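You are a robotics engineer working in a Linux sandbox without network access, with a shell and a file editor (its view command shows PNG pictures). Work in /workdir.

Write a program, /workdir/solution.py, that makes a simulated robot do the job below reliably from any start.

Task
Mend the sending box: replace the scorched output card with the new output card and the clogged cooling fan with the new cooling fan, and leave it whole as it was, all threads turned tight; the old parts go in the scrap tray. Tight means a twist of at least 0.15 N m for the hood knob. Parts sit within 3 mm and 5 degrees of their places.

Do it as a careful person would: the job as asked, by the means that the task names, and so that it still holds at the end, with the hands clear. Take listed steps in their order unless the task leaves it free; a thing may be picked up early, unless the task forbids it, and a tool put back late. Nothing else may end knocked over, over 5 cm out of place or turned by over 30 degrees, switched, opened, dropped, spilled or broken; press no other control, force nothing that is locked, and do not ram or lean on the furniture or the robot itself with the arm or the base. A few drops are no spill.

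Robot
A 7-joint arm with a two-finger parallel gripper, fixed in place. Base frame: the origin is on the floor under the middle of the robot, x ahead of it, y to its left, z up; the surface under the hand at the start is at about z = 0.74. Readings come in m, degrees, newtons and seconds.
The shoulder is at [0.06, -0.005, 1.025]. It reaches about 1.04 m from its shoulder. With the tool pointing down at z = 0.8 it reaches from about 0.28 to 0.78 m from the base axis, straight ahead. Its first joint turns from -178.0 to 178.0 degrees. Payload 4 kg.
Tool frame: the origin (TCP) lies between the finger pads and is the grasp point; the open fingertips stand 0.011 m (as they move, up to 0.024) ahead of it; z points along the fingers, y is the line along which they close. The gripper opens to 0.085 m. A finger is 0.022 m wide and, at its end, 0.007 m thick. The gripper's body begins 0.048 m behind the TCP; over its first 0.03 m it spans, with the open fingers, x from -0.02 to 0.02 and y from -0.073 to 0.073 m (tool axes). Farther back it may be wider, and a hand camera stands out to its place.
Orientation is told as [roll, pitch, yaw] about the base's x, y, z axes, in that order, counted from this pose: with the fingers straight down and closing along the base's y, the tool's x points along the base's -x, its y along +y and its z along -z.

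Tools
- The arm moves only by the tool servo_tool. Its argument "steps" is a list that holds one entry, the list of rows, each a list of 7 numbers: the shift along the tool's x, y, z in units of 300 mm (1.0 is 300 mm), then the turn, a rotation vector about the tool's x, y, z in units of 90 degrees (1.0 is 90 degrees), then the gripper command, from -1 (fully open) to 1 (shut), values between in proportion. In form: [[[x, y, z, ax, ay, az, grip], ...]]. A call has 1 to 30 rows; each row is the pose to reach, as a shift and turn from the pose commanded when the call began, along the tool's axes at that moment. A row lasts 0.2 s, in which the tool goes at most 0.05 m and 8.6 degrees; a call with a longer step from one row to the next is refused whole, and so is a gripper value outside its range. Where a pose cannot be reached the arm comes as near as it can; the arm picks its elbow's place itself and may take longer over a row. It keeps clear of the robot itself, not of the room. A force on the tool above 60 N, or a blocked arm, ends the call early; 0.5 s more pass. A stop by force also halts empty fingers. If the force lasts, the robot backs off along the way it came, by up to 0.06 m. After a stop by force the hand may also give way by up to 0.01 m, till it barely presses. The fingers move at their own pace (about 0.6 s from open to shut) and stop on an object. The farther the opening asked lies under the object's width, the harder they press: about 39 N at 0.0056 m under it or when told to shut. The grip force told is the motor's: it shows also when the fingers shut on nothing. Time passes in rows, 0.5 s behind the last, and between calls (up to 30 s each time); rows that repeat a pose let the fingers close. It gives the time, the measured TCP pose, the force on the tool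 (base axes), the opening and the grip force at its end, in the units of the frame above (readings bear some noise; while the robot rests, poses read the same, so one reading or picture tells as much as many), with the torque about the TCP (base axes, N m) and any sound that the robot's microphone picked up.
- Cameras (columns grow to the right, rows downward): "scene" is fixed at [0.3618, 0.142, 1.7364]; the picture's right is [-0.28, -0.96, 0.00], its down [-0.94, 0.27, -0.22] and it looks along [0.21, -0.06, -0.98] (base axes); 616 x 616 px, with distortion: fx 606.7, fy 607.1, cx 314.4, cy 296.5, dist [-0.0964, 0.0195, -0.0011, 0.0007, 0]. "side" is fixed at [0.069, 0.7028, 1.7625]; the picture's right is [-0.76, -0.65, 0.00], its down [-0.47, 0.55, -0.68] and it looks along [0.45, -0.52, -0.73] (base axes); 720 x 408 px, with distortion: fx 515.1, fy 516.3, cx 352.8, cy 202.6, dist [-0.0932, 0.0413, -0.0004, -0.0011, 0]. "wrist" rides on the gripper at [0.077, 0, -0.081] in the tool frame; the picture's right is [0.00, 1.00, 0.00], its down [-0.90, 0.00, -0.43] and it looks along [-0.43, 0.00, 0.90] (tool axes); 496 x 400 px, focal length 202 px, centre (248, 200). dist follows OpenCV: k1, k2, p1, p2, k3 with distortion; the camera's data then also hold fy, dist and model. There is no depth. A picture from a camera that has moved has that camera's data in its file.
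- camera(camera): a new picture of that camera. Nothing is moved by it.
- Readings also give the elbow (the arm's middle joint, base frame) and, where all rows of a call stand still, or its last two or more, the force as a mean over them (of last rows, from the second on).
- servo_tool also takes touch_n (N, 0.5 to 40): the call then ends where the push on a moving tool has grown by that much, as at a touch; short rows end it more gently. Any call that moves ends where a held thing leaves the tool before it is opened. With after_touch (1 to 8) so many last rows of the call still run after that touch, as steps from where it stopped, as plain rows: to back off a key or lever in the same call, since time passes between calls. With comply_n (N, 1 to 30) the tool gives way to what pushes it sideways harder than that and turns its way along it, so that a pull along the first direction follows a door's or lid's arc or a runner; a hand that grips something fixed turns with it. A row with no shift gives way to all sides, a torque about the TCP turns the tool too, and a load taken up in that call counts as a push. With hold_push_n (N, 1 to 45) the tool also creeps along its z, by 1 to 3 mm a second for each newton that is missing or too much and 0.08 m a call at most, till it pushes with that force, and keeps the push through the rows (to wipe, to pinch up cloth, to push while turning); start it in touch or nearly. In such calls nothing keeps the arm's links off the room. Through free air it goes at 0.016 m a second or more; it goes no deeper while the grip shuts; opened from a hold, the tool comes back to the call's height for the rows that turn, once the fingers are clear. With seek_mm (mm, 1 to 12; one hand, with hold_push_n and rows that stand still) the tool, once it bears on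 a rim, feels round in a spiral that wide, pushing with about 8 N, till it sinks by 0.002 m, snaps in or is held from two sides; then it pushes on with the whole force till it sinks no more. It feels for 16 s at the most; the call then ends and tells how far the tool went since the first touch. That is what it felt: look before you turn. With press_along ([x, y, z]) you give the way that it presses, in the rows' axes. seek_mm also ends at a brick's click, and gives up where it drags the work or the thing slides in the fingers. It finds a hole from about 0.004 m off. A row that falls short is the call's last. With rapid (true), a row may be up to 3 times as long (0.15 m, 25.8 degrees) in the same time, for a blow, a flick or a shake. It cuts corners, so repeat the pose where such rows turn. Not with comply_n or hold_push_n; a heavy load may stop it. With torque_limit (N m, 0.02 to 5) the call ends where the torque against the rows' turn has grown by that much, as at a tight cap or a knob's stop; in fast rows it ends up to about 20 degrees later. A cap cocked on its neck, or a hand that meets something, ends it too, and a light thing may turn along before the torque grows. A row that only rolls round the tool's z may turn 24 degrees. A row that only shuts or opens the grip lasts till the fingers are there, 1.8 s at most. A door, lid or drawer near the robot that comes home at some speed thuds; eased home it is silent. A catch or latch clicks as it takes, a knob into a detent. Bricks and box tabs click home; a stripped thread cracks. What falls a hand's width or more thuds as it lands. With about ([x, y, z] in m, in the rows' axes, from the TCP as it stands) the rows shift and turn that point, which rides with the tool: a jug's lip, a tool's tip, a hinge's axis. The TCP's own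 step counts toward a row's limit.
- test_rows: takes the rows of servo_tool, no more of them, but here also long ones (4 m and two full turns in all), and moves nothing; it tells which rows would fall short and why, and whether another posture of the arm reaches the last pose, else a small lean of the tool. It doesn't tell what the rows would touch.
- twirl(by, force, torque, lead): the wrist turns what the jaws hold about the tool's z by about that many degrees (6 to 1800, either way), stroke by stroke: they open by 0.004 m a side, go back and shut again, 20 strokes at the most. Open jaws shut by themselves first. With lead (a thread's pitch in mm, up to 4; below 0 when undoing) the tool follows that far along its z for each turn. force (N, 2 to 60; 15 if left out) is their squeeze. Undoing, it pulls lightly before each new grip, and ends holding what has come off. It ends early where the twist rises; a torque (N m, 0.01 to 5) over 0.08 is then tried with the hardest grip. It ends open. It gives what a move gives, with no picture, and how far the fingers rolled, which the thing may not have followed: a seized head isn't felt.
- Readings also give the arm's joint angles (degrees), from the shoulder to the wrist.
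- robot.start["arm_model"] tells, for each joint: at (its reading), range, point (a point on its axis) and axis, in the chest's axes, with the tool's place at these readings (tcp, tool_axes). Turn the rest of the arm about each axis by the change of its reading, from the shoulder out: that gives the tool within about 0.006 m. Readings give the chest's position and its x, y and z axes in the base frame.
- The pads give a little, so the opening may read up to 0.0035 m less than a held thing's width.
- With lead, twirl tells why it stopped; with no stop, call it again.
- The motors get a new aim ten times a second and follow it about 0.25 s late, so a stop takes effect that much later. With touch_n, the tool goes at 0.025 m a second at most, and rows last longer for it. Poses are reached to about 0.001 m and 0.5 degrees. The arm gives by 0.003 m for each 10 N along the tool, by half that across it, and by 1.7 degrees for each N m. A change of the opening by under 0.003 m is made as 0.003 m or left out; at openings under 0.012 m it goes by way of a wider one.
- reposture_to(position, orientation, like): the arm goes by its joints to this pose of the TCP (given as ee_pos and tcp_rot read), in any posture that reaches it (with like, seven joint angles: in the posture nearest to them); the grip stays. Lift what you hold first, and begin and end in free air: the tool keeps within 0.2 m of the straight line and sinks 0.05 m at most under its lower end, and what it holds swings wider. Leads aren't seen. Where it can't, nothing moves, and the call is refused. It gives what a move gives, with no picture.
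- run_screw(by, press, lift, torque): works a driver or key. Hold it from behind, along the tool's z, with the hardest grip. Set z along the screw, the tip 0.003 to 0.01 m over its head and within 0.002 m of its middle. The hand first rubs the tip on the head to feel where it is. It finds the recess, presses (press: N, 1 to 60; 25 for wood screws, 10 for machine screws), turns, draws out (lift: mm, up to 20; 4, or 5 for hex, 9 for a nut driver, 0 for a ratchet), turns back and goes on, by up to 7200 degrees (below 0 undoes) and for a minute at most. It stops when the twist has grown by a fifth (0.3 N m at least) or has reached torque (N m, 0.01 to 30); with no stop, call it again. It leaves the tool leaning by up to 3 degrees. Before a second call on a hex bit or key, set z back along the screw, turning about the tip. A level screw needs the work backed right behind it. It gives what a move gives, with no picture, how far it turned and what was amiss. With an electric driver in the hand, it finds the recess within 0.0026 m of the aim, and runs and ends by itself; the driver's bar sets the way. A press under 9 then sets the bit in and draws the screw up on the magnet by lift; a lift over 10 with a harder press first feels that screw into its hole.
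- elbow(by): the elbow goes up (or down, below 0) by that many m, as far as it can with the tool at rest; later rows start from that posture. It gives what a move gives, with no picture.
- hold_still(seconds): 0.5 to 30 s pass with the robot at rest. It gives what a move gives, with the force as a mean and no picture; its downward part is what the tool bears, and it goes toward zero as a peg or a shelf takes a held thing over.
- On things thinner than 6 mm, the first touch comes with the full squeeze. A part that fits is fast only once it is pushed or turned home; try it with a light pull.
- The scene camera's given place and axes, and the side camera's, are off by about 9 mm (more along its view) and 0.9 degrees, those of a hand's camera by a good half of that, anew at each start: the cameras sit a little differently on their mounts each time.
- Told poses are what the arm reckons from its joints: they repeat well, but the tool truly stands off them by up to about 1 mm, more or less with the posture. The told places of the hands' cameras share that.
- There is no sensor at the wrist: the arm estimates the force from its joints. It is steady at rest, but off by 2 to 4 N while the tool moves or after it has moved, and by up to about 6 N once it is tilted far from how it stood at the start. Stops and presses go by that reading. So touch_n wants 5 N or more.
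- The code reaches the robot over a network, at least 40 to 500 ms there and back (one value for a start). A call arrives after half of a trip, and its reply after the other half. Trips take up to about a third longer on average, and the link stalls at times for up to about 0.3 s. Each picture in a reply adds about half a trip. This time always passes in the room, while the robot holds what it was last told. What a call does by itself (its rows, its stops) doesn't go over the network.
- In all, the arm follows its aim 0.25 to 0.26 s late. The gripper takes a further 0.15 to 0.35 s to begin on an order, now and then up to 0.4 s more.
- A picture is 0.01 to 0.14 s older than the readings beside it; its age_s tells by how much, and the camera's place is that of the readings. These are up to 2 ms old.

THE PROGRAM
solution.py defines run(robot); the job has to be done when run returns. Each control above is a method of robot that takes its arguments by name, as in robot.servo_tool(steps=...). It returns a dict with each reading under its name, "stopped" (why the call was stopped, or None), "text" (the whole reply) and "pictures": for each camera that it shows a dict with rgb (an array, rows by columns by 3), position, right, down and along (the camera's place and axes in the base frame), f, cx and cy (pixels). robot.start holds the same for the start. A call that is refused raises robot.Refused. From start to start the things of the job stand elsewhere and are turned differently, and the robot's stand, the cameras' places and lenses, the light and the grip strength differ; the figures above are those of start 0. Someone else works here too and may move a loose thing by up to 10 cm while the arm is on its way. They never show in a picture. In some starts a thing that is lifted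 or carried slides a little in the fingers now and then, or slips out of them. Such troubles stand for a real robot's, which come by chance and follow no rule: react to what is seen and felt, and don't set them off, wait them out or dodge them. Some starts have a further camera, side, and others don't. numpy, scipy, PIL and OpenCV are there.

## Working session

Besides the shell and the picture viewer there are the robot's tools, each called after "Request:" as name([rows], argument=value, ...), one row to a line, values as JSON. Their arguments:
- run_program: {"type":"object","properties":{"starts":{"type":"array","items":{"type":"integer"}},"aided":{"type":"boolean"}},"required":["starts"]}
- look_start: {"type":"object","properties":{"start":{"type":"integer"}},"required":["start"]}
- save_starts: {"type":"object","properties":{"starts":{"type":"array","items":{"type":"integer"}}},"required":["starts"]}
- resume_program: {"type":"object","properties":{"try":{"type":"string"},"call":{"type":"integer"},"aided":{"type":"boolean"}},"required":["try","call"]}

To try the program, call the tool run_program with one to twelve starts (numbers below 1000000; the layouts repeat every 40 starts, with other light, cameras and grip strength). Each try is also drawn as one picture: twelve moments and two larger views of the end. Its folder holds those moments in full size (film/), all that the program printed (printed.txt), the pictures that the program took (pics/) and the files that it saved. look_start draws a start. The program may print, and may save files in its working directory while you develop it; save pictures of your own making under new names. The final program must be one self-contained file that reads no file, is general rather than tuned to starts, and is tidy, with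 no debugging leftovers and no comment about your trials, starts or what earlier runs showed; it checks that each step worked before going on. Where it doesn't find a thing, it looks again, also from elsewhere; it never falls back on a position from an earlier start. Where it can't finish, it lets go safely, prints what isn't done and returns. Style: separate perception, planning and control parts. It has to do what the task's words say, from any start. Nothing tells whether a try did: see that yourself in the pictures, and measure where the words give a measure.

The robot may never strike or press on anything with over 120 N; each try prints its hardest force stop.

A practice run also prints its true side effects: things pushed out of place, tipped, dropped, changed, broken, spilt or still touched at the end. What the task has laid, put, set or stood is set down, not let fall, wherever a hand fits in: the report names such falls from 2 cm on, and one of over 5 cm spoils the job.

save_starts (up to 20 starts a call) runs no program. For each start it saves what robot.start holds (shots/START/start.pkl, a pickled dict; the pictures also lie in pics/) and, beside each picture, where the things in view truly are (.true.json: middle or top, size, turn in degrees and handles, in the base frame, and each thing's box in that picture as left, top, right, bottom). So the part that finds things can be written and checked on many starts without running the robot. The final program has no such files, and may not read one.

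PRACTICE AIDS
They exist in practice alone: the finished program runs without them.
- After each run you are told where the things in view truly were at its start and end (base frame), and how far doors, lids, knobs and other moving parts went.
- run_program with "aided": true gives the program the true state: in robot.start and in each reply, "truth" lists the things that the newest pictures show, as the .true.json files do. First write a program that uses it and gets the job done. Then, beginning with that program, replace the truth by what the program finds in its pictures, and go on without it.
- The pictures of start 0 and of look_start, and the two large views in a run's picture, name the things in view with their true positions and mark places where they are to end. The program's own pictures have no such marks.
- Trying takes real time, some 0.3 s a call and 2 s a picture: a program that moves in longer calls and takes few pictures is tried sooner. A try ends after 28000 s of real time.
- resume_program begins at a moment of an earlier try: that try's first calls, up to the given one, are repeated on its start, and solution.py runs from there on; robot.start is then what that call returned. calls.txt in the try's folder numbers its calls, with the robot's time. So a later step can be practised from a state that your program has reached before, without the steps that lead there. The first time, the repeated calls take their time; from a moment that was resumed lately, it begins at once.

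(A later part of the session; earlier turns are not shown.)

View /workdir/tmp/a.png

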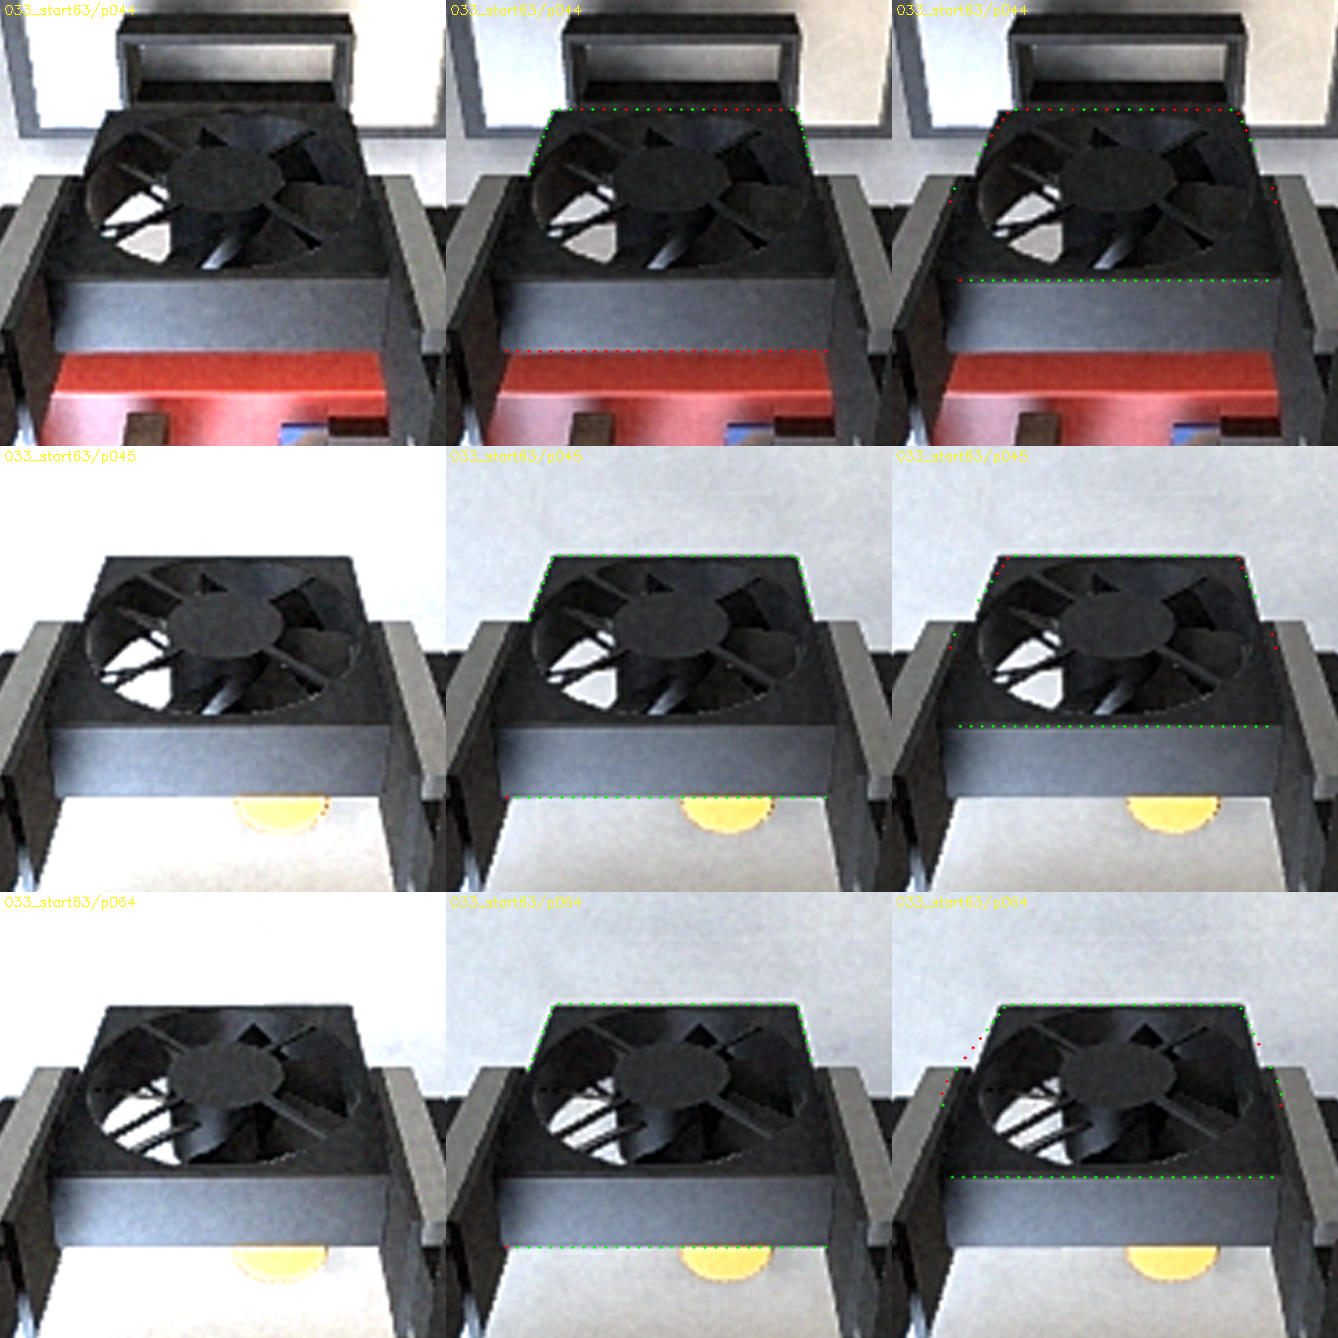

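```bash
cd /workdir && wc -l src/*.py && cat src/00_head.py src/10_geometry.py src/20_things.py
```

```text
   27 src/00_head.py
  204 src/10_geometry.py
  151 src/20_things.py
  399 src/30_vision.py
  100 src/35_scene.py
  318 src/40_planning.py
  143 src/50_control.py
  336 src/55_hand.py
  321 src/60_job.py
 1999 total
"""Mend the sending box: swap the scorched output card and the clogged cooling fan.

The parts of this file: geometry, the things of the job, perception, planning, control, and the
job itself, which strings them together and checks each step. Lengths are in m, angles in degrees.
"""
import functools
import itertools
from collections import namedtuple

import cv2
import numpy as np
from scipy import ndimage
from scipy.spatial.transform import Rotation


class Trouble(Exception):
    """A step did not work; it may be tried again."""


class Dropped(Trouble):
    """The held thing has left the hand."""


class GiveUp(Exception):
    """The job cannot be taken further."""


# ======================================================================
# Geometry
# ======================================================================

UP = np.array([0.0, 0.0, 1.0])
FINGERS_DOWN = np.diag([-1.0, 1.0, -1.0])


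def vec(*values):
    return np.array(values, dtype=float)


def unit(v):
    return v / max(np.linalg.norm(v), 1e-12)


def wrap(angle, period=360.0):
    return (angle + period / 2) % period - period / 2


def turn(rotvec):
    """Rotation matrix of a rotation vector in degrees."""
    return Rotation.from_rotvec(rotvec, degrees=True).as_matrix()


def rotvec(matrix):
    return Rotation.from_matrix(matrix).as_rotvec(degrees=True)


def about_z(angle):
    return turn([0.0, 0.0, angle])


def toward(direction):
    return vec(np.cos(np.radians(direction)), np.sin(np.radians(direction)), 0.0)


def heading(v):
    return float(np.degrees(np.arctan2(v[1], v[0])))


def angle_between(a, b):
    return float(np.degrees(np.arccos(np.clip(unit(a) @ unit(b), -1.0, 1.0))))


def ramp(value, zero, one):
    return np.clip((value - zero) / (one - zero), 0.0, 1.0)


def disc(centre, radius, step):
    """Level grid of points round a centre."""
    line = np.arange(-round(radius / step), round(radius / step) + 1) * step
    offsets = np.stack(np.meshgrid(line, line, [0.0]), axis=-1).reshape(-1, 3)
    return centre + offsets[np.linalg.norm(offsets, axis=1) <= radius + 1e-9]


class Pose:
    """A rigid placement: origin p and axes R (as columns)."""

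    def __init__(self, p=(0.0, 0.0, 0.0), R=None):
        self.p = np.array(p, dtype=float)
        self.R = np.eye(3) if R is None else np.array(R, dtype=float)

    def __matmul__(self, other):
        return Pose(self.p + self.R @ other.p, self.R @ other.R)

    def inverse(self):
        return Pose(-self.R.T @ self.p, self.R.T)

    def to_world(self, points):
        return np.asarray(points, dtype=float) @ self.R.T + self.p

    def to_local(self, points):
        return (np.asarray(points, dtype=float) - self.p) @ self.R

    def shifted(self, by):
        return Pose(self.p + by, self.R)

    def raised(self, by):
        return self.shifted(UP * by)

    def at_height(self, z):
        return self.raised(z - self.p[2])

    def nudged(self, step):
        """The pose after a step: a shift in mm, then a turn about its own origin."""
        return Pose(self.p + np.asarray(step[:3]) / 1000, turn(step[3:]) @ self.R)

    def ahead(self, by):
        return self.shifted(self.R[:, 2] * by)

    def gap(self, other):
        """Distance (m) and angle (degrees) to another pose."""
        return (float(np.linalg.norm(other.p - self.p)),
                float(np.linalg.norm(rotvec(self.R.T @ other.R))))

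    @property
    def yaw(self):
        return heading(self.R[:, 0])

    @property
    def tilt(self):
        return angle_between(self.R[:, 2], UP)


def standing(p, yaw=0.0):
    return Pose(p, about_z(yaw))


def hand_pose(p, yaw, lean=(0.0, 0.0)):
    """Tool pose with the fingers down, turned by yaw and then tipped by a level rotation vector."""
    return Pose(p, turn([lean[0], lean[1], 0.0]) @ about_z(yaw) @ FINGERS_DOWN)


def lean_toward(direction, angle):
    """Level rotation vector that swings the fingertips toward a compass direction (degrees)."""
    return angle * vec(np.sin(np.radians(direction)), -np.cos(np.radians(direction)))


def yaw_and_lean(pose):
    fingers = pose.R[:, 2]
    lean = lean_toward(heading(fingers), angle_between(fingers, -UP))
    upright = turn([-lean[0], -lean[1], 0.0]) @ pose.R @ FINGERS_DOWN
    return heading(upright[:, 0]), lean


class Prism:
    """An upright convex prism; colour names what tells it from its surroundings in a picture."""

    def __init__(self, corners, low, high, colour=None):
        corners = np.asarray(corners, dtype=float)
        count = len(corners)
        sides = np.roll(corners, -1, axis=0) - corners
        outward = np.c_[sides[:, 1], -sides[:, 0], np.zeros(count)]
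        outward /= np.linalg.norm(outward, axis=1, keepdims=True)
        self.colour = colour
        self.points = np.r_[np.c_[corners, np.full(count, low)], np.c_[corners, np.full(count, high)]]
        self.centre = self.points.mean(axis=0)
        self.half = np.ptp(self.points, axis=0) / 2
        self.normals = np.r_[outward, [-UP, UP]]
        self.offsets = np.r_[np.sum(outward[:, :2] * corners, axis=1), -low, high]
        edges = []
        for i in range(count):
            j = (i + 1) % count
            edges += [(i, j, i, count), (count + i, count + j, i, count + 1), (j, count + j, i, j)]
        self.ends, self.faces = np.hsplit(np.array(edges), 2)

    def rim(self, eyes):
        """Which edges bound the prism as seen from an eye, or from each of several."""
        facing = eyes @ self.normals.T > self.offsets
        return facing[..., self.faces[:, 0]] != facing[..., self.faces[:, 1]]

    def along_edges(self, counts):
        """So many evenly spread points on each edge, and the edge that each lies on."""
        edge = np.repeat(np.arange(len(counts)), counts)
        share = (np.arange(len(edge)) - (np.cumsum(counts) - counts)[edge] + 0.5) / counts[edge]
        start, end = self.points[self.ends[edge, 0]], self.points[self.ends[edge, 1]]
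        return start + (end - start) * share[:, None], edge

    def grown(self, points, by):
        """Where points of the prism would lie if it were larger on all sides."""
        return self.centre + (points - self.centre) * np.maximum(self.half + by, 0.0) / self.half

    def skin(self, spacing):
        """Points all over the prism's faces."""
        lines = [np.linspace(-1, 1, int(2 * half / spacing) + 2) for half in self.half]
        grid = np.stack(np.meshgrid(*lines), axis=-1).reshape(-1, 3)
        rays = grid[np.abs(grid).max(axis=1) == 1] * self.half
        return self.centre + rays / (rays @ self.normals.T / (self.offsets - self.normals @ self.centre)).max(axis=1)[:, None]

    def hides(self, eye, points, margin=0.0):
        """Which of the points lie in or behind the prism as seen from eye."""
        room = self.offsets + margin - self.normals @ eye
        rate = (points - eye) @ self.normals.T
        crossing = room / np.where(np.abs(rate) < 1e-12, 1e-12, rate)
        enter = np.where(rate <= -1e-12, crossing, 0.0).max(axis=1)
        leave = np.where(rate > -1e-12, crossing, 1.0).min(axis=1)
        return np.maximum(enter, 0.0) < np.minimum(leave, 1.0)

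    def distance(self, points):
        """A lower bound of each point's distance to the prism, negative inside."""
        return (points @ self.normals.T - self.offsets).max(axis=1)


def block(width, length, low, high, colour=None, at=(0.0, 0.0)):
    corners = vec((-1, -1), (1, -1), (1, 1), (-1, 1)) * (width / 2, length / 2) + at
    return Prism(corners, low, high, colour)


def rounded_block(width, length, low, high, radius, colour):
    x, y = width / 2, length / 2
    half = vec((radius - x, -y), (x - radius, -y), (x, radius - y), (x, y - radius))
    return Prism(np.r_[half, -half], low, high, colour)


def cylinder(radius, low, high, colour=None, sides=24):
    angles = np.arange(sides) * 2 * np.pi / sides
    return Prism(radius * np.c_[np.cos(angles), np.sin(angles)], low, high, colour)


def corners_of(shape, pose):
    return pose.to_world(np.vstack([part.points for part in shape]))


# ======================================================================
# The things of the job and the hand: shapes, ways to rest, ways to be held
# ======================================================================

BENCH_LEVEL = 0.74

# How a thing can rest: its axes, its origin's height over the support, the yaw after which it
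# looks the same, and the shape that shows of it.
Rest = namedtuple("Rest", "axes height period shape")

# A family of grips: the direction of closing in the thing's frame, its width there, the room that
# the open jaws leave, the height of the point that the pads centre on, how far the fingertips may
# reach past that point (mm, the best first), the leans about the closing line, its dislike, and
# whether it will do for fitting the thing.
Hold = namedtuple("Hold", "across width room pivot depths leans cost firm", defaults=(True,))


class Kind:
    """A kind of thing.

    grain is the step in which it is sought, turns leave it as it was, and lays are the attitudes
    in which it may be set down, each with its dislike.
    """

    def __init__(self, shape, rests, grain, holds=(), turns=(np.eye(3),), lays=((0, np.eye(3)),)):
        self.shape, self.rests, self.grain = shape, rests, grain
        self.holds, self.turns, self.lays = holds, turns, lays


class Thing:
    """One thing, where it is believed to be, and where it last was if it is lost."""

    def __init__(self, name, kind):
        self.name, self.kind, self.pose, self.last = name, kind, None, None


def leans_up_to(limit):
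    return tuple(range(-limit, limit + 1, 10))


def either_way(*leans):
    return (*leans, *(-lean for lean in leans))


UPRIGHT = np.eye(3)
HALF_TURNS = (UPRIGHT, about_z(180))

# The box's frame: the origin is under the post, y points to the end with the cards.
CARD_SLOTS = [Pose((x, 0.046, 0.0385)) for x in (-0.026, 0.026)]
FAN_SOCKET = Pose((0.0, -0.062, 0.040))
HOOD_SEAT = Pose((0.0, 0.0, 0.007))
KNOB_SEAT = Pose((0.0, 0.0, 0.0955))
BOX_SHAPE = [block(0.1277, 0.1877, 0.0, 0.0065, "dark"),
             block(0.0994, 0.0996, 0.0148, 0.015, "green", (0.0, 0.032)),
             block(0.0577, 0.0219, 0.015, 0.0286, "black", FAN_SOCKET.p[:2]),
             block(0.112, 0.172, 0.0065, 0.0148),
             cylinder(0.004, 0.015, 0.096, sides=8),
             *[block(0.0092, 0.0545, 0.015, 0.023, at=slot.p[:2]) for slot in CARD_SLOTS],
             *[block(0.024, 0.011, 0.015, 0.029, at=(x, -0.026)) for x in (-0.033, 0.033)]]
BOX = Kind(BOX_SHAPE, [Rest(UPRIGHT, 0.0, 360, BOX_SHAPE)], 0.005)

CLOSED_SHAPE = [block(0.120, 0.180, 0.007, 0.073, "blue"), block(0.030, 0.100, 0.073, 0.087, "unblue"),
                cylinder(0.0138, 0.087, 0.103, "yellow"), BOX_SHAPE[0]]
CLOSED_BOX = Kind(CLOSED_SHAPE, [Rest(UPRIGHT, 0.0, 180, CLOSED_SHAPE[:3])], 0.008)

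HOOD_SHAPE = [block(0.120, 0.180, 0.0, 0.066, "blue"), block(0.030, 0.100, 0.066, 0.080, "unblue")]
HOOD = Kind(HOOD_SHAPE, [Rest(UPRIGHT, 0.0, 180, HOOD_SHAPE)], 0.008,
            [Hold(0, 0.030, 0.011, 0.073, (4,), (0,), 0)])

KNOB_SHAPE = [cylinder(0.0138, -0.0085, 0.0075, "yellow")]
KNOB_HOLDS = [Hold(0, 0.028, 0.011, 0.0, (5,), (0,), 0),
              Hold(0, 0.028, 0.008, 0.0, (5, 2, 0, -2), either_way(15, 30, 45, 60), 20, False)]
ON_EDGE = turn([90, 0, 0])
KNOB = Kind(KNOB_SHAPE, [Rest(UPRIGHT, 0.0085, 1, KNOB_SHAPE), Rest(ON_EDGE, 0.014, 180, KNOB_SHAPE)], 0.003,
            KNOB_HOLDS, [about_z(angle) for angle in range(0, 360, 15)], [(0, UPRIGHT), (150, ON_EDGE)])

CARD_TAB = block(0.008, 0.022, 0.0065, 0.0235)
CARD_TONGUE = block(0.002, 0.044, -0.0225, -0.0155, "yellow")
CARD_SHAPE = [block(0.0022, 0.0555, -0.0155, 0.022, "inky"), CARD_TAB, CARD_TONGUE]
CARD_OVER_HOLDER = [block(0.0022, 0.0555, -0.005, 0.022, "inky"), CARD_TAB]
CARD_END_ON = [block(0.0022, 0.0168, -0.0155, 0.022, "inky", (0.0, 0.0194)),
               block(0.0022, 0.0168, 0.0218, 0.022, "inky", (0.0, -0.0194))]
CARD_FLAT = turn([0, 84, 0])
CARD_LAYS = [(dislike, turn([0, tilt, 0])) for dislike, tilt in ((0, 84), (10, 50), (15, 25), (10, 130), (15, 155))]
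CARD_HOLDS = [Hold(0, 0.008, 0.009, 0.0145, (6,), leans_up_to(20), 0),
              Hold(0, 0.008, 0.007, 0.0145, (6,), either_way(30, 45, 60, 75, 90, 110), 30),
              Hold(90, 0.056, 0.006, 0.010, (6, 3), leans_up_to(50), 25),
              Hold(90, 0.056, 0.006, 0.001, (0, -2, -3, -4, -5, -6), either_way(40, 50, 60), 40),
              Hold(90, 0.056, 0.006, 0.008, (6, 3, 2.5, 2), either_way(75, 85, 95, 115), 30, False)]
NEW_CARD = Kind(CARD_SHAPE, [Rest(UPRIGHT, 0.0262, 180, CARD_OVER_HOLDER), Rest(CARD_FLAT, 0.0035, 360, CARD_SHAPE)],
                0.003, CARD_HOLDS, HALF_TURNS, CARD_LAYS)
OLD_CARD_SHAPE = [block(0.0022, 0.0555, -0.0155, 0.022, "sooty"), CARD_TAB, CARD_TONGUE]
OLD_CARD = Kind(OLD_CARD_SHAPE, [Rest(CARD_FLAT, 0.0035, 360, OLD_CARD_SHAPE)], 0.003, CARD_HOLDS, HALF_TURNS, CARD_LAYS)


def fan_kind(colour):
    shape = [block(0.0494, 0.014, -0.025, 0.0247, colour)]
    holds = [Hold(0, 0.050, 0.008, 0.012, (10,), leans_up_to(50), 0),
             Hold(90, 0.015, 0.009, 0.012, (10,), leans_up_to(40), 25),
             Hold(0, 0.050, 0.006, 0.004, (3, 0, -1, -2), either_way(40, 50, 60), 20, False),
             Hold(0, 0.050, 0.006, 0.0, (5, 2), either_way(75, 90), 10, False)]
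    turns = [turn([0, angle, 0]) @ flip for angle in (0, 90, 180, 270) for flip in HALF_TURNS]
    return Kind(shape, [Rest(UPRIGHT, 0.025, 180, shape), Rest(ON_EDGE, 0.0075, 90, shape)],
                0.003, holds, turns, [(0, UPRIGHT), (10, ON_EDGE)])


NEW_FAN, OLD_FAN = fan_kind("black"), fan_kind("dusty")

HOLDER = Kind([block(0.044, 0.084, 0.0, 0.022)], [], 0.0)
PULLER = Kind([block(0.022, 0.061, 0.046, 0.065), block(0.018, 0.018, 0.014, 0.046), block(0.034, 0.056, 0.0, 0.014)],
              [Rest(UPRIGHT, 0.0, 180, [rounded_block(0.018, 0.059, 0.049, 0.062, 0.003, "red")])], 0.004)
TRAY_FLOOR = 0.004
TRAY = Kind([block(0.170, 0.130, 0.0, TRAY_FLOOR),
             *[block(0.008, 0.130, 0.0, 0.030, at=(x, 0.0)) for x in (-0.081, 0.081)],
             *[block(0.170, 0.008, 0.0, 0.030, at=(0.0, y)) for y in (-0.061, 0.061)]],
            [Rest(UPRIGHT, 0.0, 180, [rounded_block(0.169, 0.130, 0.004, 0.030, 0.007, "red")])], 0.007)

FULL_OPENING = 0.085
CAMERA_MOUNT = Pose((0.0768, 0.0, -0.0808), turn([0, -25.53, 0]) @ about_z(90))


def fingertip_lead(opening):
    """How far the fingertips stand ahead of the grasp point; they swing forward as they close."""
    return float(np.sqrt(0.05715 ** 2 - (opening / 2 - 0.0053) ** 2)) - 0.0327


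def hand_shape(opening):
    """Blocks in the tool frame that enclose the fingers and the gripper's body."""
    tip, half = fingertip_lead(opening), opening / 2
    span = 0.124 + 0.26 * opening
    parts = [block(0.076, span, -0.140, -0.078), block(0.040, span, -0.078, -0.048)]
    for side in (-1, 1):
        for width, thickness, low, high in ((0.022, 0.008, tip - 0.038, tip),
                                            (0.016, 0.018, tip - 0.038, tip - 0.010),
                                            (0.040, 0.032, -0.048, tip - 0.036),
                                            (0.036, 0.052, -0.048, tip - 0.046)):
            outer = min(half + thickness, span / 2)
            if high > low:
                parts.append(block(width, outer - half, low, high, at=(0.0, side * (half + outer) / 2)))
    return parts


@functools.lru_cache(maxsize=None)
def hand_points(opening_mm):
    """Points in the tool frame all over the hand, its camera and the wrist behind them."""
    body, knuckles, *fingers = hand_shape(opening_mm / 1000)
    camera, wrist = block(0.070, 0.070, -0.125, -0.068, at=(0.068, 0.0)), block(0.09, 0.09, -0.31, -0.14)
    return np.vstack([part.skin(0.005) for part in fingers] + [knuckles.skin(0.008)]
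                     + [part.skin(0.014) for part in (body, camera, wrist)])
```

```bash
cd /workdir && cat src/30_vision.py
```

```text
# ======================================================================
# Perception: pictures
# ======================================================================

COLOUR_STEPS = {"dark": vec(-1, -1, -1) / 3, "black": vec(-1, -1, -1) / 3, "blue": vec(-1, 0, 1),
                "unblue": vec(1, 0, -1), "inky": vec(-0.6, -0.4, 0.6), "yellow": vec(0.5, 0.5, -1),
                "green": vec(-1, 1.5, -0.5), "red": vec(1, -0.5, -0.5)}
LOOKALIKES = {"black": ("black", "unblue", "sooty"), "inky": ("inky", "blue", "sooty", "black", "unblue"),
              "sooty": ("inky", "blue", "black", "unblue"), "blue": ("inky",), "yellow": ("yellow",), "red": ("red",)}


def lookalikes(solids, colour):
    """Those parts of the solids that could be taken for something of this colour."""
    return [([part for part in shape if part.colour in LOOKALIKES.get(colour, ())], pose) for shape, pose in solids]


def told_eye(data):
    """A camera's pose as its picture tells it."""
    return Pose(data["position"], Rotation.from_matrix(np.c_[data["right"], data["down"], data["along"]]).as_matrix())


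class Picture:
    """A camera's picture, with colours scaled so that the bench reads as grey 1.

    For the hand camera, the tool's pose, the camera's place on it and the jaws' opening are given.
    """

    def __init__(self, data, tool=None, mount=None, opening=None):
        self.tool, self.opening = tool, opening
        self.eye = told_eye(data) if tool is None else tool @ mount
        self.focal = vec(data["f"], data.get("fy", data["f"]))
        self.centre = vec(data["cx"], data["cy"]) - 0.5
        self.distortion = np.asarray(data.get("dist", np.zeros(5)), dtype=float)
        rgb = np.asarray(data["rgb"], dtype=np.float32)
        self.rgb = rgb / self._bench_grey(rgb)
        self.smooth = cv2.GaussianBlur(self.rgb, (0, 0), 0.7)
        self.size = np.array(rgb.shape[1::-1])

    @staticmethod
    def _bench_grey(rgb):
        pixels = rgb[::4, ::4].reshape(-1, 3) + 1
        level = pixels.mean(axis=1)
        pixels = pixels[level > 0.5 * np.percentile(level, 80)]
        tint = np.log(pixels / pixels.mean(axis=1, keepdims=True))
        usual, chosen = np.zeros(3), pixels
        for spread in (0.35, 0.2, 0.1):
            near = np.linalg.norm(tint - usual, axis=1) < spread
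            if near.sum() > 50:
                usual, chosen = np.median(tint[near], axis=0), pixels[near]
        return np.median(chosen, axis=0).astype(np.float32)

    def likeness(self, colour):
        """How well each pixel fits a colour, from 0 to 1."""
        red, green, blue = np.moveaxis(self.smooth, 2, 0)
        level = (red + green + blue) / 3
        bluish, yellowish, reddish, greenish = (
            excess / (level + 0.1) for excess in (blue - red, green - blue, red - green, green - np.maximum(red, blue)))
        recipes = {
            "blue": lambda: ramp(bluish, 0.2, 0.45),
            "unblue": lambda: ramp(bluish, 0.45, 0.2),
            "inky": lambda: ramp(greenish, 0.1, 0.0) * np.maximum(ramp(bluish, 0.2, 0.45),
                                                                  ramp(bluish, 0.06, 0.16) * ramp(level, 0.7, 0.5)),
            "yellow": lambda: ramp(yellowish, 0.25, 0.5) * ramp(greenish, 0.1, 0.0),
            "red": lambda: ramp(reddish, 0.3, 0.6),
            "green": lambda: ramp(greenish, 0.05, 0.15),
            "dark": lambda: ramp(level, 0.75, 0.4),
            "black": lambda: ramp(level, 0.7, 0.38) * ramp(np.max([bluish, reddish, 2 * greenish], axis=0), 0.45, 0.25),
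            "sooty": lambda: (np.maximum(ramp(level, 0.75, 0.5), ramp(np.abs(bluish), 0.25, 0.45))
                              * ramp(reddish, 0.75, 0.55) * ramp(greenish, 0.1, 0.0) * ramp(yellowish, 0.55, 0.4)),
            "dusty": lambda: (ramp(yellowish, 0.025, 0.09) * ramp(yellowish, 0.45, 0.3)
                              * ramp(reddish, 0.25, 0.15) * ramp(greenish, 0.08, 0.02)),
            "level": lambda: np.log(level + 0.1)}
        return recipes[colour]()

    def pixels(self, points):
        """Where points given in the camera's frame show."""
        flat = points[..., :2] / np.maximum(points[..., 2:], 1e-3)
        if self.distortion.any():
            k1, k2, p1, p2, k3 = self.distortion
            x, y = np.moveaxis(np.clip(flat, -1.2, 1.2), -1, 0)
            r2 = x * x + y * y
            radial = 1 + r2 * (k1 + r2 * (k2 + r2 * k3))
            flat = np.stack([x * radial + 2 * p1 * x * y + p2 * (r2 + 2 * x * x),
                             y * radial + p1 * (r2 + 2 * y * y) + 2 * p2 * x * y], axis=-1)
        return flat * self.focal + self.centre

    def project(self, points):
        return self.pixels(self.eye.to_local(points))

    def rays(self, pixels):
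        flat = (pixels - self.centre) / self.focal
        if self.distortion.any():
            flat = cv2.undistortPoints(flat[:, None], np.eye(3), self.distortion)[:, 0]
        return np.c_[flat, np.ones(len(flat))] @ self.eye.R.T

    def shows(self, points, covers=()):
        """Which points are in the picture and behind neither the hand nor the covers."""
        local = self.eye.to_local(points)
        pixels = self.pixels(local)
        seen = (local[:, 2] > 0.02) & np.all((pixels >= 3) & (pixels <= self.size - 4), axis=1)
        if self.tool is not None:
            covers = [*covers, (hand_shape(self.opening), self.tool)]
        for shape, pose in covers:
            eye, inside = pose.to_local(self.eye.p), pose.to_local(points)
            for part in shape:
                seen[seen] = ~part.hides(eye, inside[seen], 0.001)
        return seen

    def blanked(self, image, covers=()):
        """The image with NaN at its border and where the hand or the covers show."""
        columns, rows = np.meshgrid(*(np.arange(1.5, side, 4) for side in self.size))
        far = self.eye.p + 3.0 * self.rays(np.c_[columns.ravel(), rows.ravel()])
        seen = np.kron(self.shows(far, covers).reshape(rows.shape), np.ones((4, 4), dtype=bool))
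        image = np.where(seen[:image.shape[0], :image.shape[1]], image, np.nan).astype(np.float32)
        image[[0, -1]] = image[:, [0, -1]] = np.nan
        return image

    def lookup(self, image, points):
        """The image's values where points of the room show."""
        pixels = np.clip(np.rint(self.project(points)), 0, self.size - 1).astype(int)
        return image[pixels[..., 1], pixels[..., 0]]


def mean_of_known(values, axis=0, prior=1e-9):
    """Mean that skips NaN; prior counts as so many further values of 0."""
    return np.nansum(values, axis=axis) / (np.isfinite(values).sum(axis=axis) + prior)


# ======================================================================
# Perception: fitting a shape's outline to the edges in pictures
# ======================================================================

Fit = namedtuple("Fit", "x pose support count spread")


def outline_points(picture, shape, pose, covers=(), backdrops=()):
    """Visible points of a shape's outline: (points in its frame, pixels, inward normals, colours).

    Points in line with one of the backdrops, which are coloured like the shape, are left out.
    """
    eye = pose.to_local(picture.eye.p)
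    found = []
    for part in (part for part in shape if part.colour):
        ends = picture.project(pose.to_world(part.points))[part.ends]
        lengths = np.linalg.norm(ends[:, 1] - ends[:, 0], axis=1)
        counts = np.clip(lengths / 3, 1 if len(part.ends) > 12 else 2, 150).astype(int)
        points, edge = part.along_edges(counts * part.rim(eye) * (lengths > 0.5))
        placed = pose.to_world(points)
        pixels = picture.project(placed)
        inward = (ends[edge, 1] - ends[edge, 0])[:, ::-1] * (1, -1) / lengths[edge, None]
        inward *= np.sign(np.sum((picture.project(pose.to_world(part.centre)) - pixels) * inward, axis=1))[:, None]
        keep = picture.shows(placed, covers)
        if backdrops:
            keep &= picture.shows(picture.eye.p + 5 * (placed - picture.eye.p), backdrops)
        lifted = points + 0.0008 * (eye - points) / np.linalg.norm(eye - points, axis=1, keepdims=True)
        for other in shape:
            if other is not part:
                keep &= ~other.hides(eye, lifted, 0.0003)
        found.append((points[keep], pixels[keep], inward[keep], np.full(keep.sum(), part.colour)))
    return [np.concatenate(column) for column in zip(*found)]


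def edge_offsets(picture, pixels, normals, colours, reach):
    """For each outline pixel: how far inward its colour rises most steeply, and how steeply."""
    pitch = 0.5
    steps = np.arange(-reach - 1.5, reach + 1.5 + pitch / 2, pitch)
    line = pixels[:, None] + steps[None, :, None] * normals[:, None]
    along = normals[:, None, ::-1] * (0.8, -0.8)
    profiles = np.mean([cv2.remap(picture.rgb, (line + side * along).astype(np.float32), None, cv2.INTER_LINEAR,
                                  borderMode=cv2.BORDER_REPLICATE) for side in (-1, 0, 1)], axis=0)
    rises = ndimage.gaussian_filter1d(profiles, 0.7 / pitch, axis=1, order=1, mode="nearest") / pitch
    slope = np.linalg.norm(rises, axis=2)
    for colour in set(colours) & set(COLOUR_STEPS):
        slope[colours == colour] = rises[colours == colour] @ COLOUR_STEPS[colour]
    inner = steps[1:-1]
    peaks = (slope[:, 1:-1] >= slope[:, :-2]) & (slope[:, 1:-1] > slope[:, 2:]) & (np.abs(inner) <= reach)
    score = np.where(peaks, slope[:, 1:-1], 0.0) * np.exp(-0.5 * (inner / reach) ** 2)
    rows, best = np.arange(len(pixels)), score.argmax(axis=1)
    before, peak, after = (slope[rows, best + k] for k in range(3))
    offset = inner[best] + pitch * 0.5 * (before - after) / np.minimum(before - 2 * peak + after, -1e-9)
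    found = score[rows, best] > 0
    return np.where(found, offset, 0.0), np.where(found, peak, 0.0)


def fit_outline(pictures, shape, place, doubt, reaches, covers=(), backdrops=(), mount=None):
    """Fit parameters x so that the shape at place(x, picture) lies on the pictures' edges.

    doubt holds how far each parameter may well be from 0; reaches are the search widths in pixels
    of the successive rounds. With mount, mount(x) is the hand camera's place in the tool frame.
    The fit's support is the share of the outline that was found.
    """
    doubt = np.asarray(doubt, dtype=float)
    x, support, count, spread = np.zeros(len(doubt)), 0.0, 0, doubt

    def eye_of(x, picture):
        return picture.eye if mount is None else picture.tool @ mount(x)

    def misses(x):
        return np.concatenate([
            np.sum(picture.pixels(eye_of(x, picture).to_local(place(x, picture).to_world(points))) * normals, axis=1)
            - goal for picture, points, normals, goal in matches])

    for reach in reaches:
        matches, strengths = [], []
        for picture in pictures:
            picture.eye = eye_of(x, picture)
            points, pixels, normals, colours = outline_points(picture, shape, place(x, picture), covers, backdrops)
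            if len(points):
                offset, strength = edge_offsets(picture, pixels, normals, colours, reach)
                matches.append((picture, points, normals, np.sum(pixels * normals, axis=1) + offset))
                strengths += list(strength)
        count, support = len(strengths), 0.0
        if count < 8:
            break
        weights, scale, miss = ramp(np.array(strengths), 0.015, 0.06), max(0.5, reach / 4), misses(x)
        slopes = np.stack([(misses(x + 0.01 * axis) - miss) / 0.01 for axis in np.eye(len(x))], axis=1)
        step = np.zeros(len(x))
        for width in (4 * scale, 2 * scale, scale, scale, scale):
            trust = weights / (1 + ((miss + slopes @ step) / width) ** 2) ** 2 / scale ** 2
            normal = slopes.T @ (slopes * trust[:, None]) + np.diag(doubt ** -2.0)
            step = -np.linalg.solve(normal, slopes.T @ (trust * miss) + x / doubt ** 2)
        x = x + step
        support = float(np.mean((np.abs(miss + slopes @ step) < 1.0) & (weights > 0.2)))
        spread = np.sqrt(np.diag(np.linalg.inv(normal)))
    return Fit(x, place(x, pictures[-1]), support, count, spread)


def fit_pose(pictures, shape, pose, doubt, reaches, covers=(), backdrops=()):
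    """Refine the pose of a thing at rest; doubt is in mm and degrees, along the base's axes."""
    return fit_outline(pictures, shape, lambda x, _: pose.nudged(x), doubt, reaches, covers, backdrops)


# ======================================================================
# Perception: searching for things
# ======================================================================

# A thing as seen: its pose, the shape that shows of it, how free its pose is (as doubts for a fit),
# how well its colours match, and the share of its outline that was found.
Sighting = namedtuple("Sighting", "pose shape doubt score support")
RESTING, TUMBLED = (5, 5, 0.6, 0.05, 0.05, 6), (4, 4, 4, 8, 8, 8)


class Evidence:
    """What a set of pictures says about a shape being at this or that place."""

    def __init__(self, pictures, shape, others=()):
        self.pictures, self.shape, self.others = pictures, shape, others
        self.parts = [part for part in shape if part.colour]
        self.blank_parts = [part for part in shape if part is CARD_TAB]
        self.maps = [{colour: np.dstack([picture.blanked(picture.likeness(colour), lookalikes(others, colour)),
                                         np.log(picture.smooth + 0.1)])
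                      for colour in {part.colour for part in self.parts}} for picture in pictures]

    def _votes(self, places, smooth):
        """Each picture's map of the main colour at the places, after smooth(map, the part's size in pixels)."""
        part, votes = self.parts[0], []
        for picture, maps in zip(self.pictures, self.maps):
            size = part.half.max() * picture.focal[0] / np.median(np.linalg.norm(places - picture.eye.p, axis=1))
            likeness = maps[part.colour][..., 0]
            votes.append(picture.lookup(smooth(np.nan_to_num(likeness), size) + 0 * likeness, places))
        return np.array(votes)

    def promising(self, places, axes):
        """Those of the places near which the pictures show the shape's main colour."""
        def widen(image, size):
            return cv2.dilate(image, np.ones((2 * int(0.4 * size) + 3,) * 2, np.uint8))
        if not len(places):
            return places
        return places[mean_of_known(self._votes(places + axes @ self.parts[0].centre, widen)) > 0.4]

    def blobs(self, places, count):
        """The places, well apart, where the pictures agree best on a patch of the main colour."""
        def stand_out(image, size):
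            return cv2.GaussianBlur(image, (0, 0), 0.35 * size) - 0.8 * cv2.blur(image, (int(4 * size) + 1,) * 2)
        merit, found = mean_of_known(self._votes(places, stand_out), prior=1.0), []
        while len(found) < count and merit.max() > 0.08:
            found.append(places[merit.argmax()])
            merit[np.linalg.norm(places - found[-1], axis=1) < 1.2 * self.parts[0].half.max()] = 0.0
        return found

    @staticmethod
    def _step(inside, outside):
        """How well pairs of map values fit an outline: the colour ends there, or changes its tone."""
        contrast = ramp(np.linalg.norm(inside[..., 1:] - outside[..., 1:], axis=-1), 0.1, 0.5)
        return inside[..., 0] - outside[..., 0] * (1 - 0.7 * inside[..., 0] * contrast)

    def score(self, places, axes, margin, covers=()):
        """For each pose: how well the colours just inside the outline differ from those outside."""
        axes = np.broadcast_to(axes, (len(places), 3, 3))
        scores, sizes = [], []
        for part in self.parts:
            lengths = np.linalg.norm(np.diff(part.points[part.ends], axis=1)[:, 0], axis=1)
            counts = np.maximum(np.rint(2.5 * lengths / part.half.max()), 1).astype(int)
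            points, edge = part.along_edges(counts)
            inner, outer = part.grown(points, -margin), part.grown(points, margin)
            lengths = (lengths / counts)[edge]
            for other in self.blank_parts:
                lengths = lengths * (other.distance(inner) > 0.001)
            inner, outer = (places[:, None] + ring @ axes.transpose(0, 2, 1) for ring in (inner, outer))
            gained, counted, whole = 0.0, 0.0, 0.0
            for picture, maps in zip(self.pictures, self.maps):
                eyes = ((picture.eye.p - places)[:, None] @ axes)[:, 0]
                breadth = np.abs(eyes) @ (part.half.prod() / part.half) / np.linalg.norm(eyes, axis=1) / part.half.max()
                weights = part.rim(eyes)[:, edge] * lengths * np.clip(breadth / margin - 0.7, 0.1, 1.0)[:, None]
                step = self._step(picture.lookup(maps[part.colour], inner), picture.lookup(maps[part.colour], outer))
                if covers:
                    hidden = ~picture.shows(inner.reshape(-1, 3), covers).reshape(step.shape)
                    weights, step = weights * (1 - 0.75 * hidden), step * ~hidden
                gained += np.nansum(weights * step, axis=1)
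                counted += np.sum(weights * np.isfinite(step), axis=1)
                whole += weights.sum(axis=1)
            scores.append(gained / np.maximum(counted, whole * min(0.8, 1.2 / len(self.pictures)) + 1e-9))
            sizes.append(np.sqrt(part.half.prod() / part.half.min()))
        return np.average(scores, axis=0, weights=sizes)

    def best(self, places, attitudes, margin, count):
        """The best-scoring poses that lie well apart."""
        ranked = []
        for axes in attitudes if len(places) else ():
            scores = np.concatenate([self.score(batch, axes, margin)
                                     for batch in np.array_split(places, len(places) // 2000 + 1)])
            ranked += [(scores[i], Pose(places[i], axes)) for i in np.argsort(-scores)[:12]]
        chosen = []
        for score, pose in sorted(ranked, key=lambda entry: -entry[0]):
            if all(pose.gap(other)[0] > 4 * margin or pose.gap(other)[1] > 40 for other in chosen):
                chosen.append(pose)
                if len(chosen) == count:
                    break
        return chosen

    def evolve(self, centre, top, floor, margin, random):
        """The best pose near a centre and above the floor, bred from random ones whose top points about that way."""
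        size, corners = self.parts[0].half.max(), corners_of(self.shape, Pose())
        turns = Rotation.random(5000, random)
        turns = turns[turns.apply(UP) @ top > 0.6]
        places = centre - turns.apply(self.parts[0].centre) + random.normal(0, 0.2 * size, (len(turns), 3))
        for spread in (1.0, 0.8, 0.6, 0.45, 0.3, 0.2, 0.12, 0.0):
            axes = turns.as_matrix()
            places[:, 2] = np.maximum(places[:, 2], floor - (axes[:, 2] @ corners.T).min(axis=1))
            ranking = np.argsort(-self.score(places, axes, margin))[:int(8 + 50 * spread)]
            parents = np.resize(ranking, 400)
            noise = random.normal(0, spread, (len(parents), 6)) * (np.arange(len(parents)) >= len(ranking))[:, None]
            places = places[parents] + 0.14 * size * noise[:, :3]
            turns = Rotation.from_rotvec(15 * noise[:, 3:], degrees=True) * turns[parents]
        return Pose(places[0], turns[0].as_matrix())

    def sighting(self, pose, doubt, margin):
        """Refine a rough pose and rate the result."""
        pixel = min(np.linalg.norm(pose.p - picture.eye.p) / picture.focal[0] for picture in self.pictures)
        reach = float(np.clip(1.2 * margin / pixel, 3, 14))
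        fit = fit_pose(self.pictures, self.shape, pose, doubt, (reach, reach / 2 + 1, 2, 2), self.others,
                       lookalikes(self.others, self.parts[0].colour))
        score = float(self.score(fit.pose.p[None], fit.pose.R, margin, self.others)[0])
        return Sighting(fit.pose, self.shape, doubt, score, fit.support)


def merit(sighting):
    """How good a sighting is; one that needs a tumbled thing has to be clearly better."""
    return -1.0 if sighting is None else sighting.score + sighting.support - 0.06 * (sighting.doubt is TUMBLED)


def likeliest(sightings):
    return max(sightings, key=merit, default=None)


def believable(sighting, lenience=0.0):
    return merit(sighting) > 1.0 - lenience and min(sighting.score, sighting.support) > 0.28


def leads(sightings, count):
    """The poses of the best sightings that lie well apart and are worth a closer look."""
    poses = []
    for sighting in sorted(sightings, key=merit, reverse=True):
        if merit(sighting) > 0.6 and all(sighting.pose.gap(pose)[0] > 0.035 for pose in poses):
            poses.append(sighting.pose)
    return poses[:count]


def search(kind, pictures, supports, others=(), rests=None, doubt=RESTING, guesses=()):
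    """Sightings of a thing that rests on one of the support points or near a guess."""
    sightings = []
    for rest in rests or kind.rests:
        evidence = Evidence(pictures, rest.shape, others)
        places = evidence.promising(supports + UP * rest.height, rest.axes)
        step = np.degrees(1.6 * kind.grain / evidence.parts[0].half.max())
        attitudes = [about_z(yaw) @ rest.axes for yaw in np.arange(0, rest.period, step)]
        poses = [*guesses, *evidence.best(places, attitudes, kind.grain, 3)]
        sightings += [evidence.sighting(pose, doubt, kind.grain) for pose in poses]
    return sightings


def search_tumbled(kind, pictures, places, floor, others=(), guesses=()):
    """Sightings of a thing in any attitude at one of the places or near a guess."""
    evidence, random = Evidence(pictures, kind.shape, others), np.random.default_rng(0)
    poses = [evidence.evolve(centre, top, floor, kind.grain, random)
             for centre in evidence.blobs(places, 4) for top in (*np.eye(3), *-np.eye(3))]
    return [evidence.sighting(pose, TUMBLED, kind.grain) for pose in [*guesses, *poses]]
```

```bash
cd /workdir && cat src/35_scene.py
```

```text
# ======================================================================
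# Perception: questions about the scene
# ======================================================================

def calibrate(pictures, box):
    """The hand camera's true place on its mount and the closed box's fit, from views all round it."""
    fit = fit_outline(pictures, CLOSED_SHAPE, lambda x, _: box.nudged([*x[:3], 0, 0, x[3]]),
                      (10, 10, 3, 3, 6, 6, 6, 1, 1, 1), (28, 18, 12, 7, 4, 2, 2),
                      mount=lambda x: CAMERA_MOUNT.nudged(x[4:]))
    mount = CAMERA_MOUNT.nudged(fit.x[4:])
    for picture in pictures:
        picture.eye = picture.tool @ mount
    return mount, fit


def colour_share(pictures, colour, points, covers=()):
    """How much of a colour shows at these points, over all pictures; NaN if they are hidden."""
    values = np.concatenate([picture.lookup(picture.likeness(colour), points)[picture.shows(points, covers)]
                             for picture in pictures])
    return float(values.mean()) if len(values) else np.nan


def card_blueness(pictures, pose):
    """How much of a standing card's board, below and beside the tab, is still blue."""
    board = vec(*[(0, y, z) for y in np.linspace(-0.02, 0.02, 9) for z in (-0.008, -0.004, 0.0)])
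    return colour_share(pictures, "blue", pose.to_world(board), [([CARD_TAB], pose)])


def plain_bench(pictures, points):
    """For each point of the bench's level: how surely some picture shows bare bench there."""
    plain = []
    for picture in pictures:
        odd = np.max([picture.likeness(colour) for colour in ("blue", "yellow", "red")], axis=0)
        odd = np.maximum(odd, ramp(picture.rgb.mean(axis=2), 0.45, 0.3))
        plain.append(np.nan_to_num(picture.lookup(picture.blanked(1 - odd), points), nan=0.0))
    return np.max(plain, axis=0)


def bench_edge(pictures, centre, directions):
    """The bench's edge that lies in about one of these directions: (outward normal, offset) or None."""
    images = [picture.blanked(picture.likeness("level")) for picture in pictures]
    out, along = np.meshgrid(np.arange(0.12, 0.5, 0.004), np.linspace(-0.25, 0.25, 40), indexing="ij")
    strongest, edge = 0.08, None
    for direction in directions:
        normal = toward(direction)
        points = centre + out[..., None] * normal + along[..., None] * toward(direction + 90)
        levels = np.concatenate([picture.lookup(image, points) for picture, image in zip(pictures, images)], axis=1)
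        for distance, steps in zip(out[1:-1, 0], levels[2:] - levels[:-2]):
            steps = steps[np.isfinite(steps)]
            if len(steps) > 25 and abs(np.median(steps)) > strongest:
                strongest, edge = abs(np.median(steps)), (normal, normal @ centre + distance)
    return edge


def shape_in_hand(kind, held):
    """The shape to look for in the hand. A card held by its tab shows end on."""
    if kind is NEW_CARD and abs(held.R[1, 0]) > 0.7:
        return CARD_END_ON, about_z(0 if held.R[0, 1] > 0 else 180)
    return kind.shape, UPRIGHT


def pose_in_hand(kind, picture, held, others, widely):
    """Refit a held thing's pose in the tool frame, widely if it may have slid or pivoted far."""
    shape, flip = shape_in_hand(kind, held)
    held = Pose(held.p, held.R @ flip)

    def refit(start, doubt, reaches):
        fit = fit_outline([picture], shape, lambda x, _: picture.tool @ start.nudged(x), doubt, reaches, others,
                          lookalikes(others, shape[0].colour))
        return fit._replace(pose=start.nudged(fit.x))

    def rating(fit):
        pose = picture.tool @ fit.pose
        return (fit.support * min(fit.count / 20, 1) + evidence.score(pose.p[None], pose.R, 0.002)[0]
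                - 0.003 * fit.pose.gap(held)[1] - 10 * fit.pose.gap(held)[0])

    if kind is KNOB:    # one view of a round thing tells only how far it sits off the fingers' middle
        return refit(held, (3, 0.2, 0.1, 0.1, 0.1, 0.1), (8, 4, 2, 2))
    fits = [refit(held, (1.0, 0.3, 0.7, 0.3, 1.5, 0.3), (3, 2, 2))]
    if widely:
        evidence = Evidence([picture], shape, others)
        slides = disc(np.zeros(3), 0.012, 0.0015)[:, [0, 2, 1]]
        attitudes = [picture.tool.R @ turn([0, pivot, 0]) @ held.R for pivot in range(-36, 37, 4)]
        starts = evidence.best(picture.tool.to_world(held.p + slides), attitudes, 0.002, 3)
        fits += [refit(start, (3, 0.3, 3, 0.3, 6, 0.3), (6, 4, 2, 2))
                 for start in [held] + [picture.tool.inverse() @ pose for pose in starts]]
    best = max(fits, key=rating) if widely else fits[0]
    return best._replace(pose=Pose(best.pose.p, best.pose.R @ flip))


def knob_the_right_way(pictures, pose):
    """The knob's pose, or its pose end for end, so that the threaded hole is in its foot."""
    def hole(side):
        facing = [picture for picture in pictures if side * unit(pose.to_local(picture.eye.p))[2] > 0.25]
        face = pose.to_world(disc(UP * side * 0.008, 0.002, 0.001))
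        share = colour_share(facing, "yellow", face) if facing else np.nan
        return 0.5 if np.isnan(share) else 1 - share
    return pose @ Pose(R=turn([180, 0, 0])) if hole(1) > hole(-1) else pose
```

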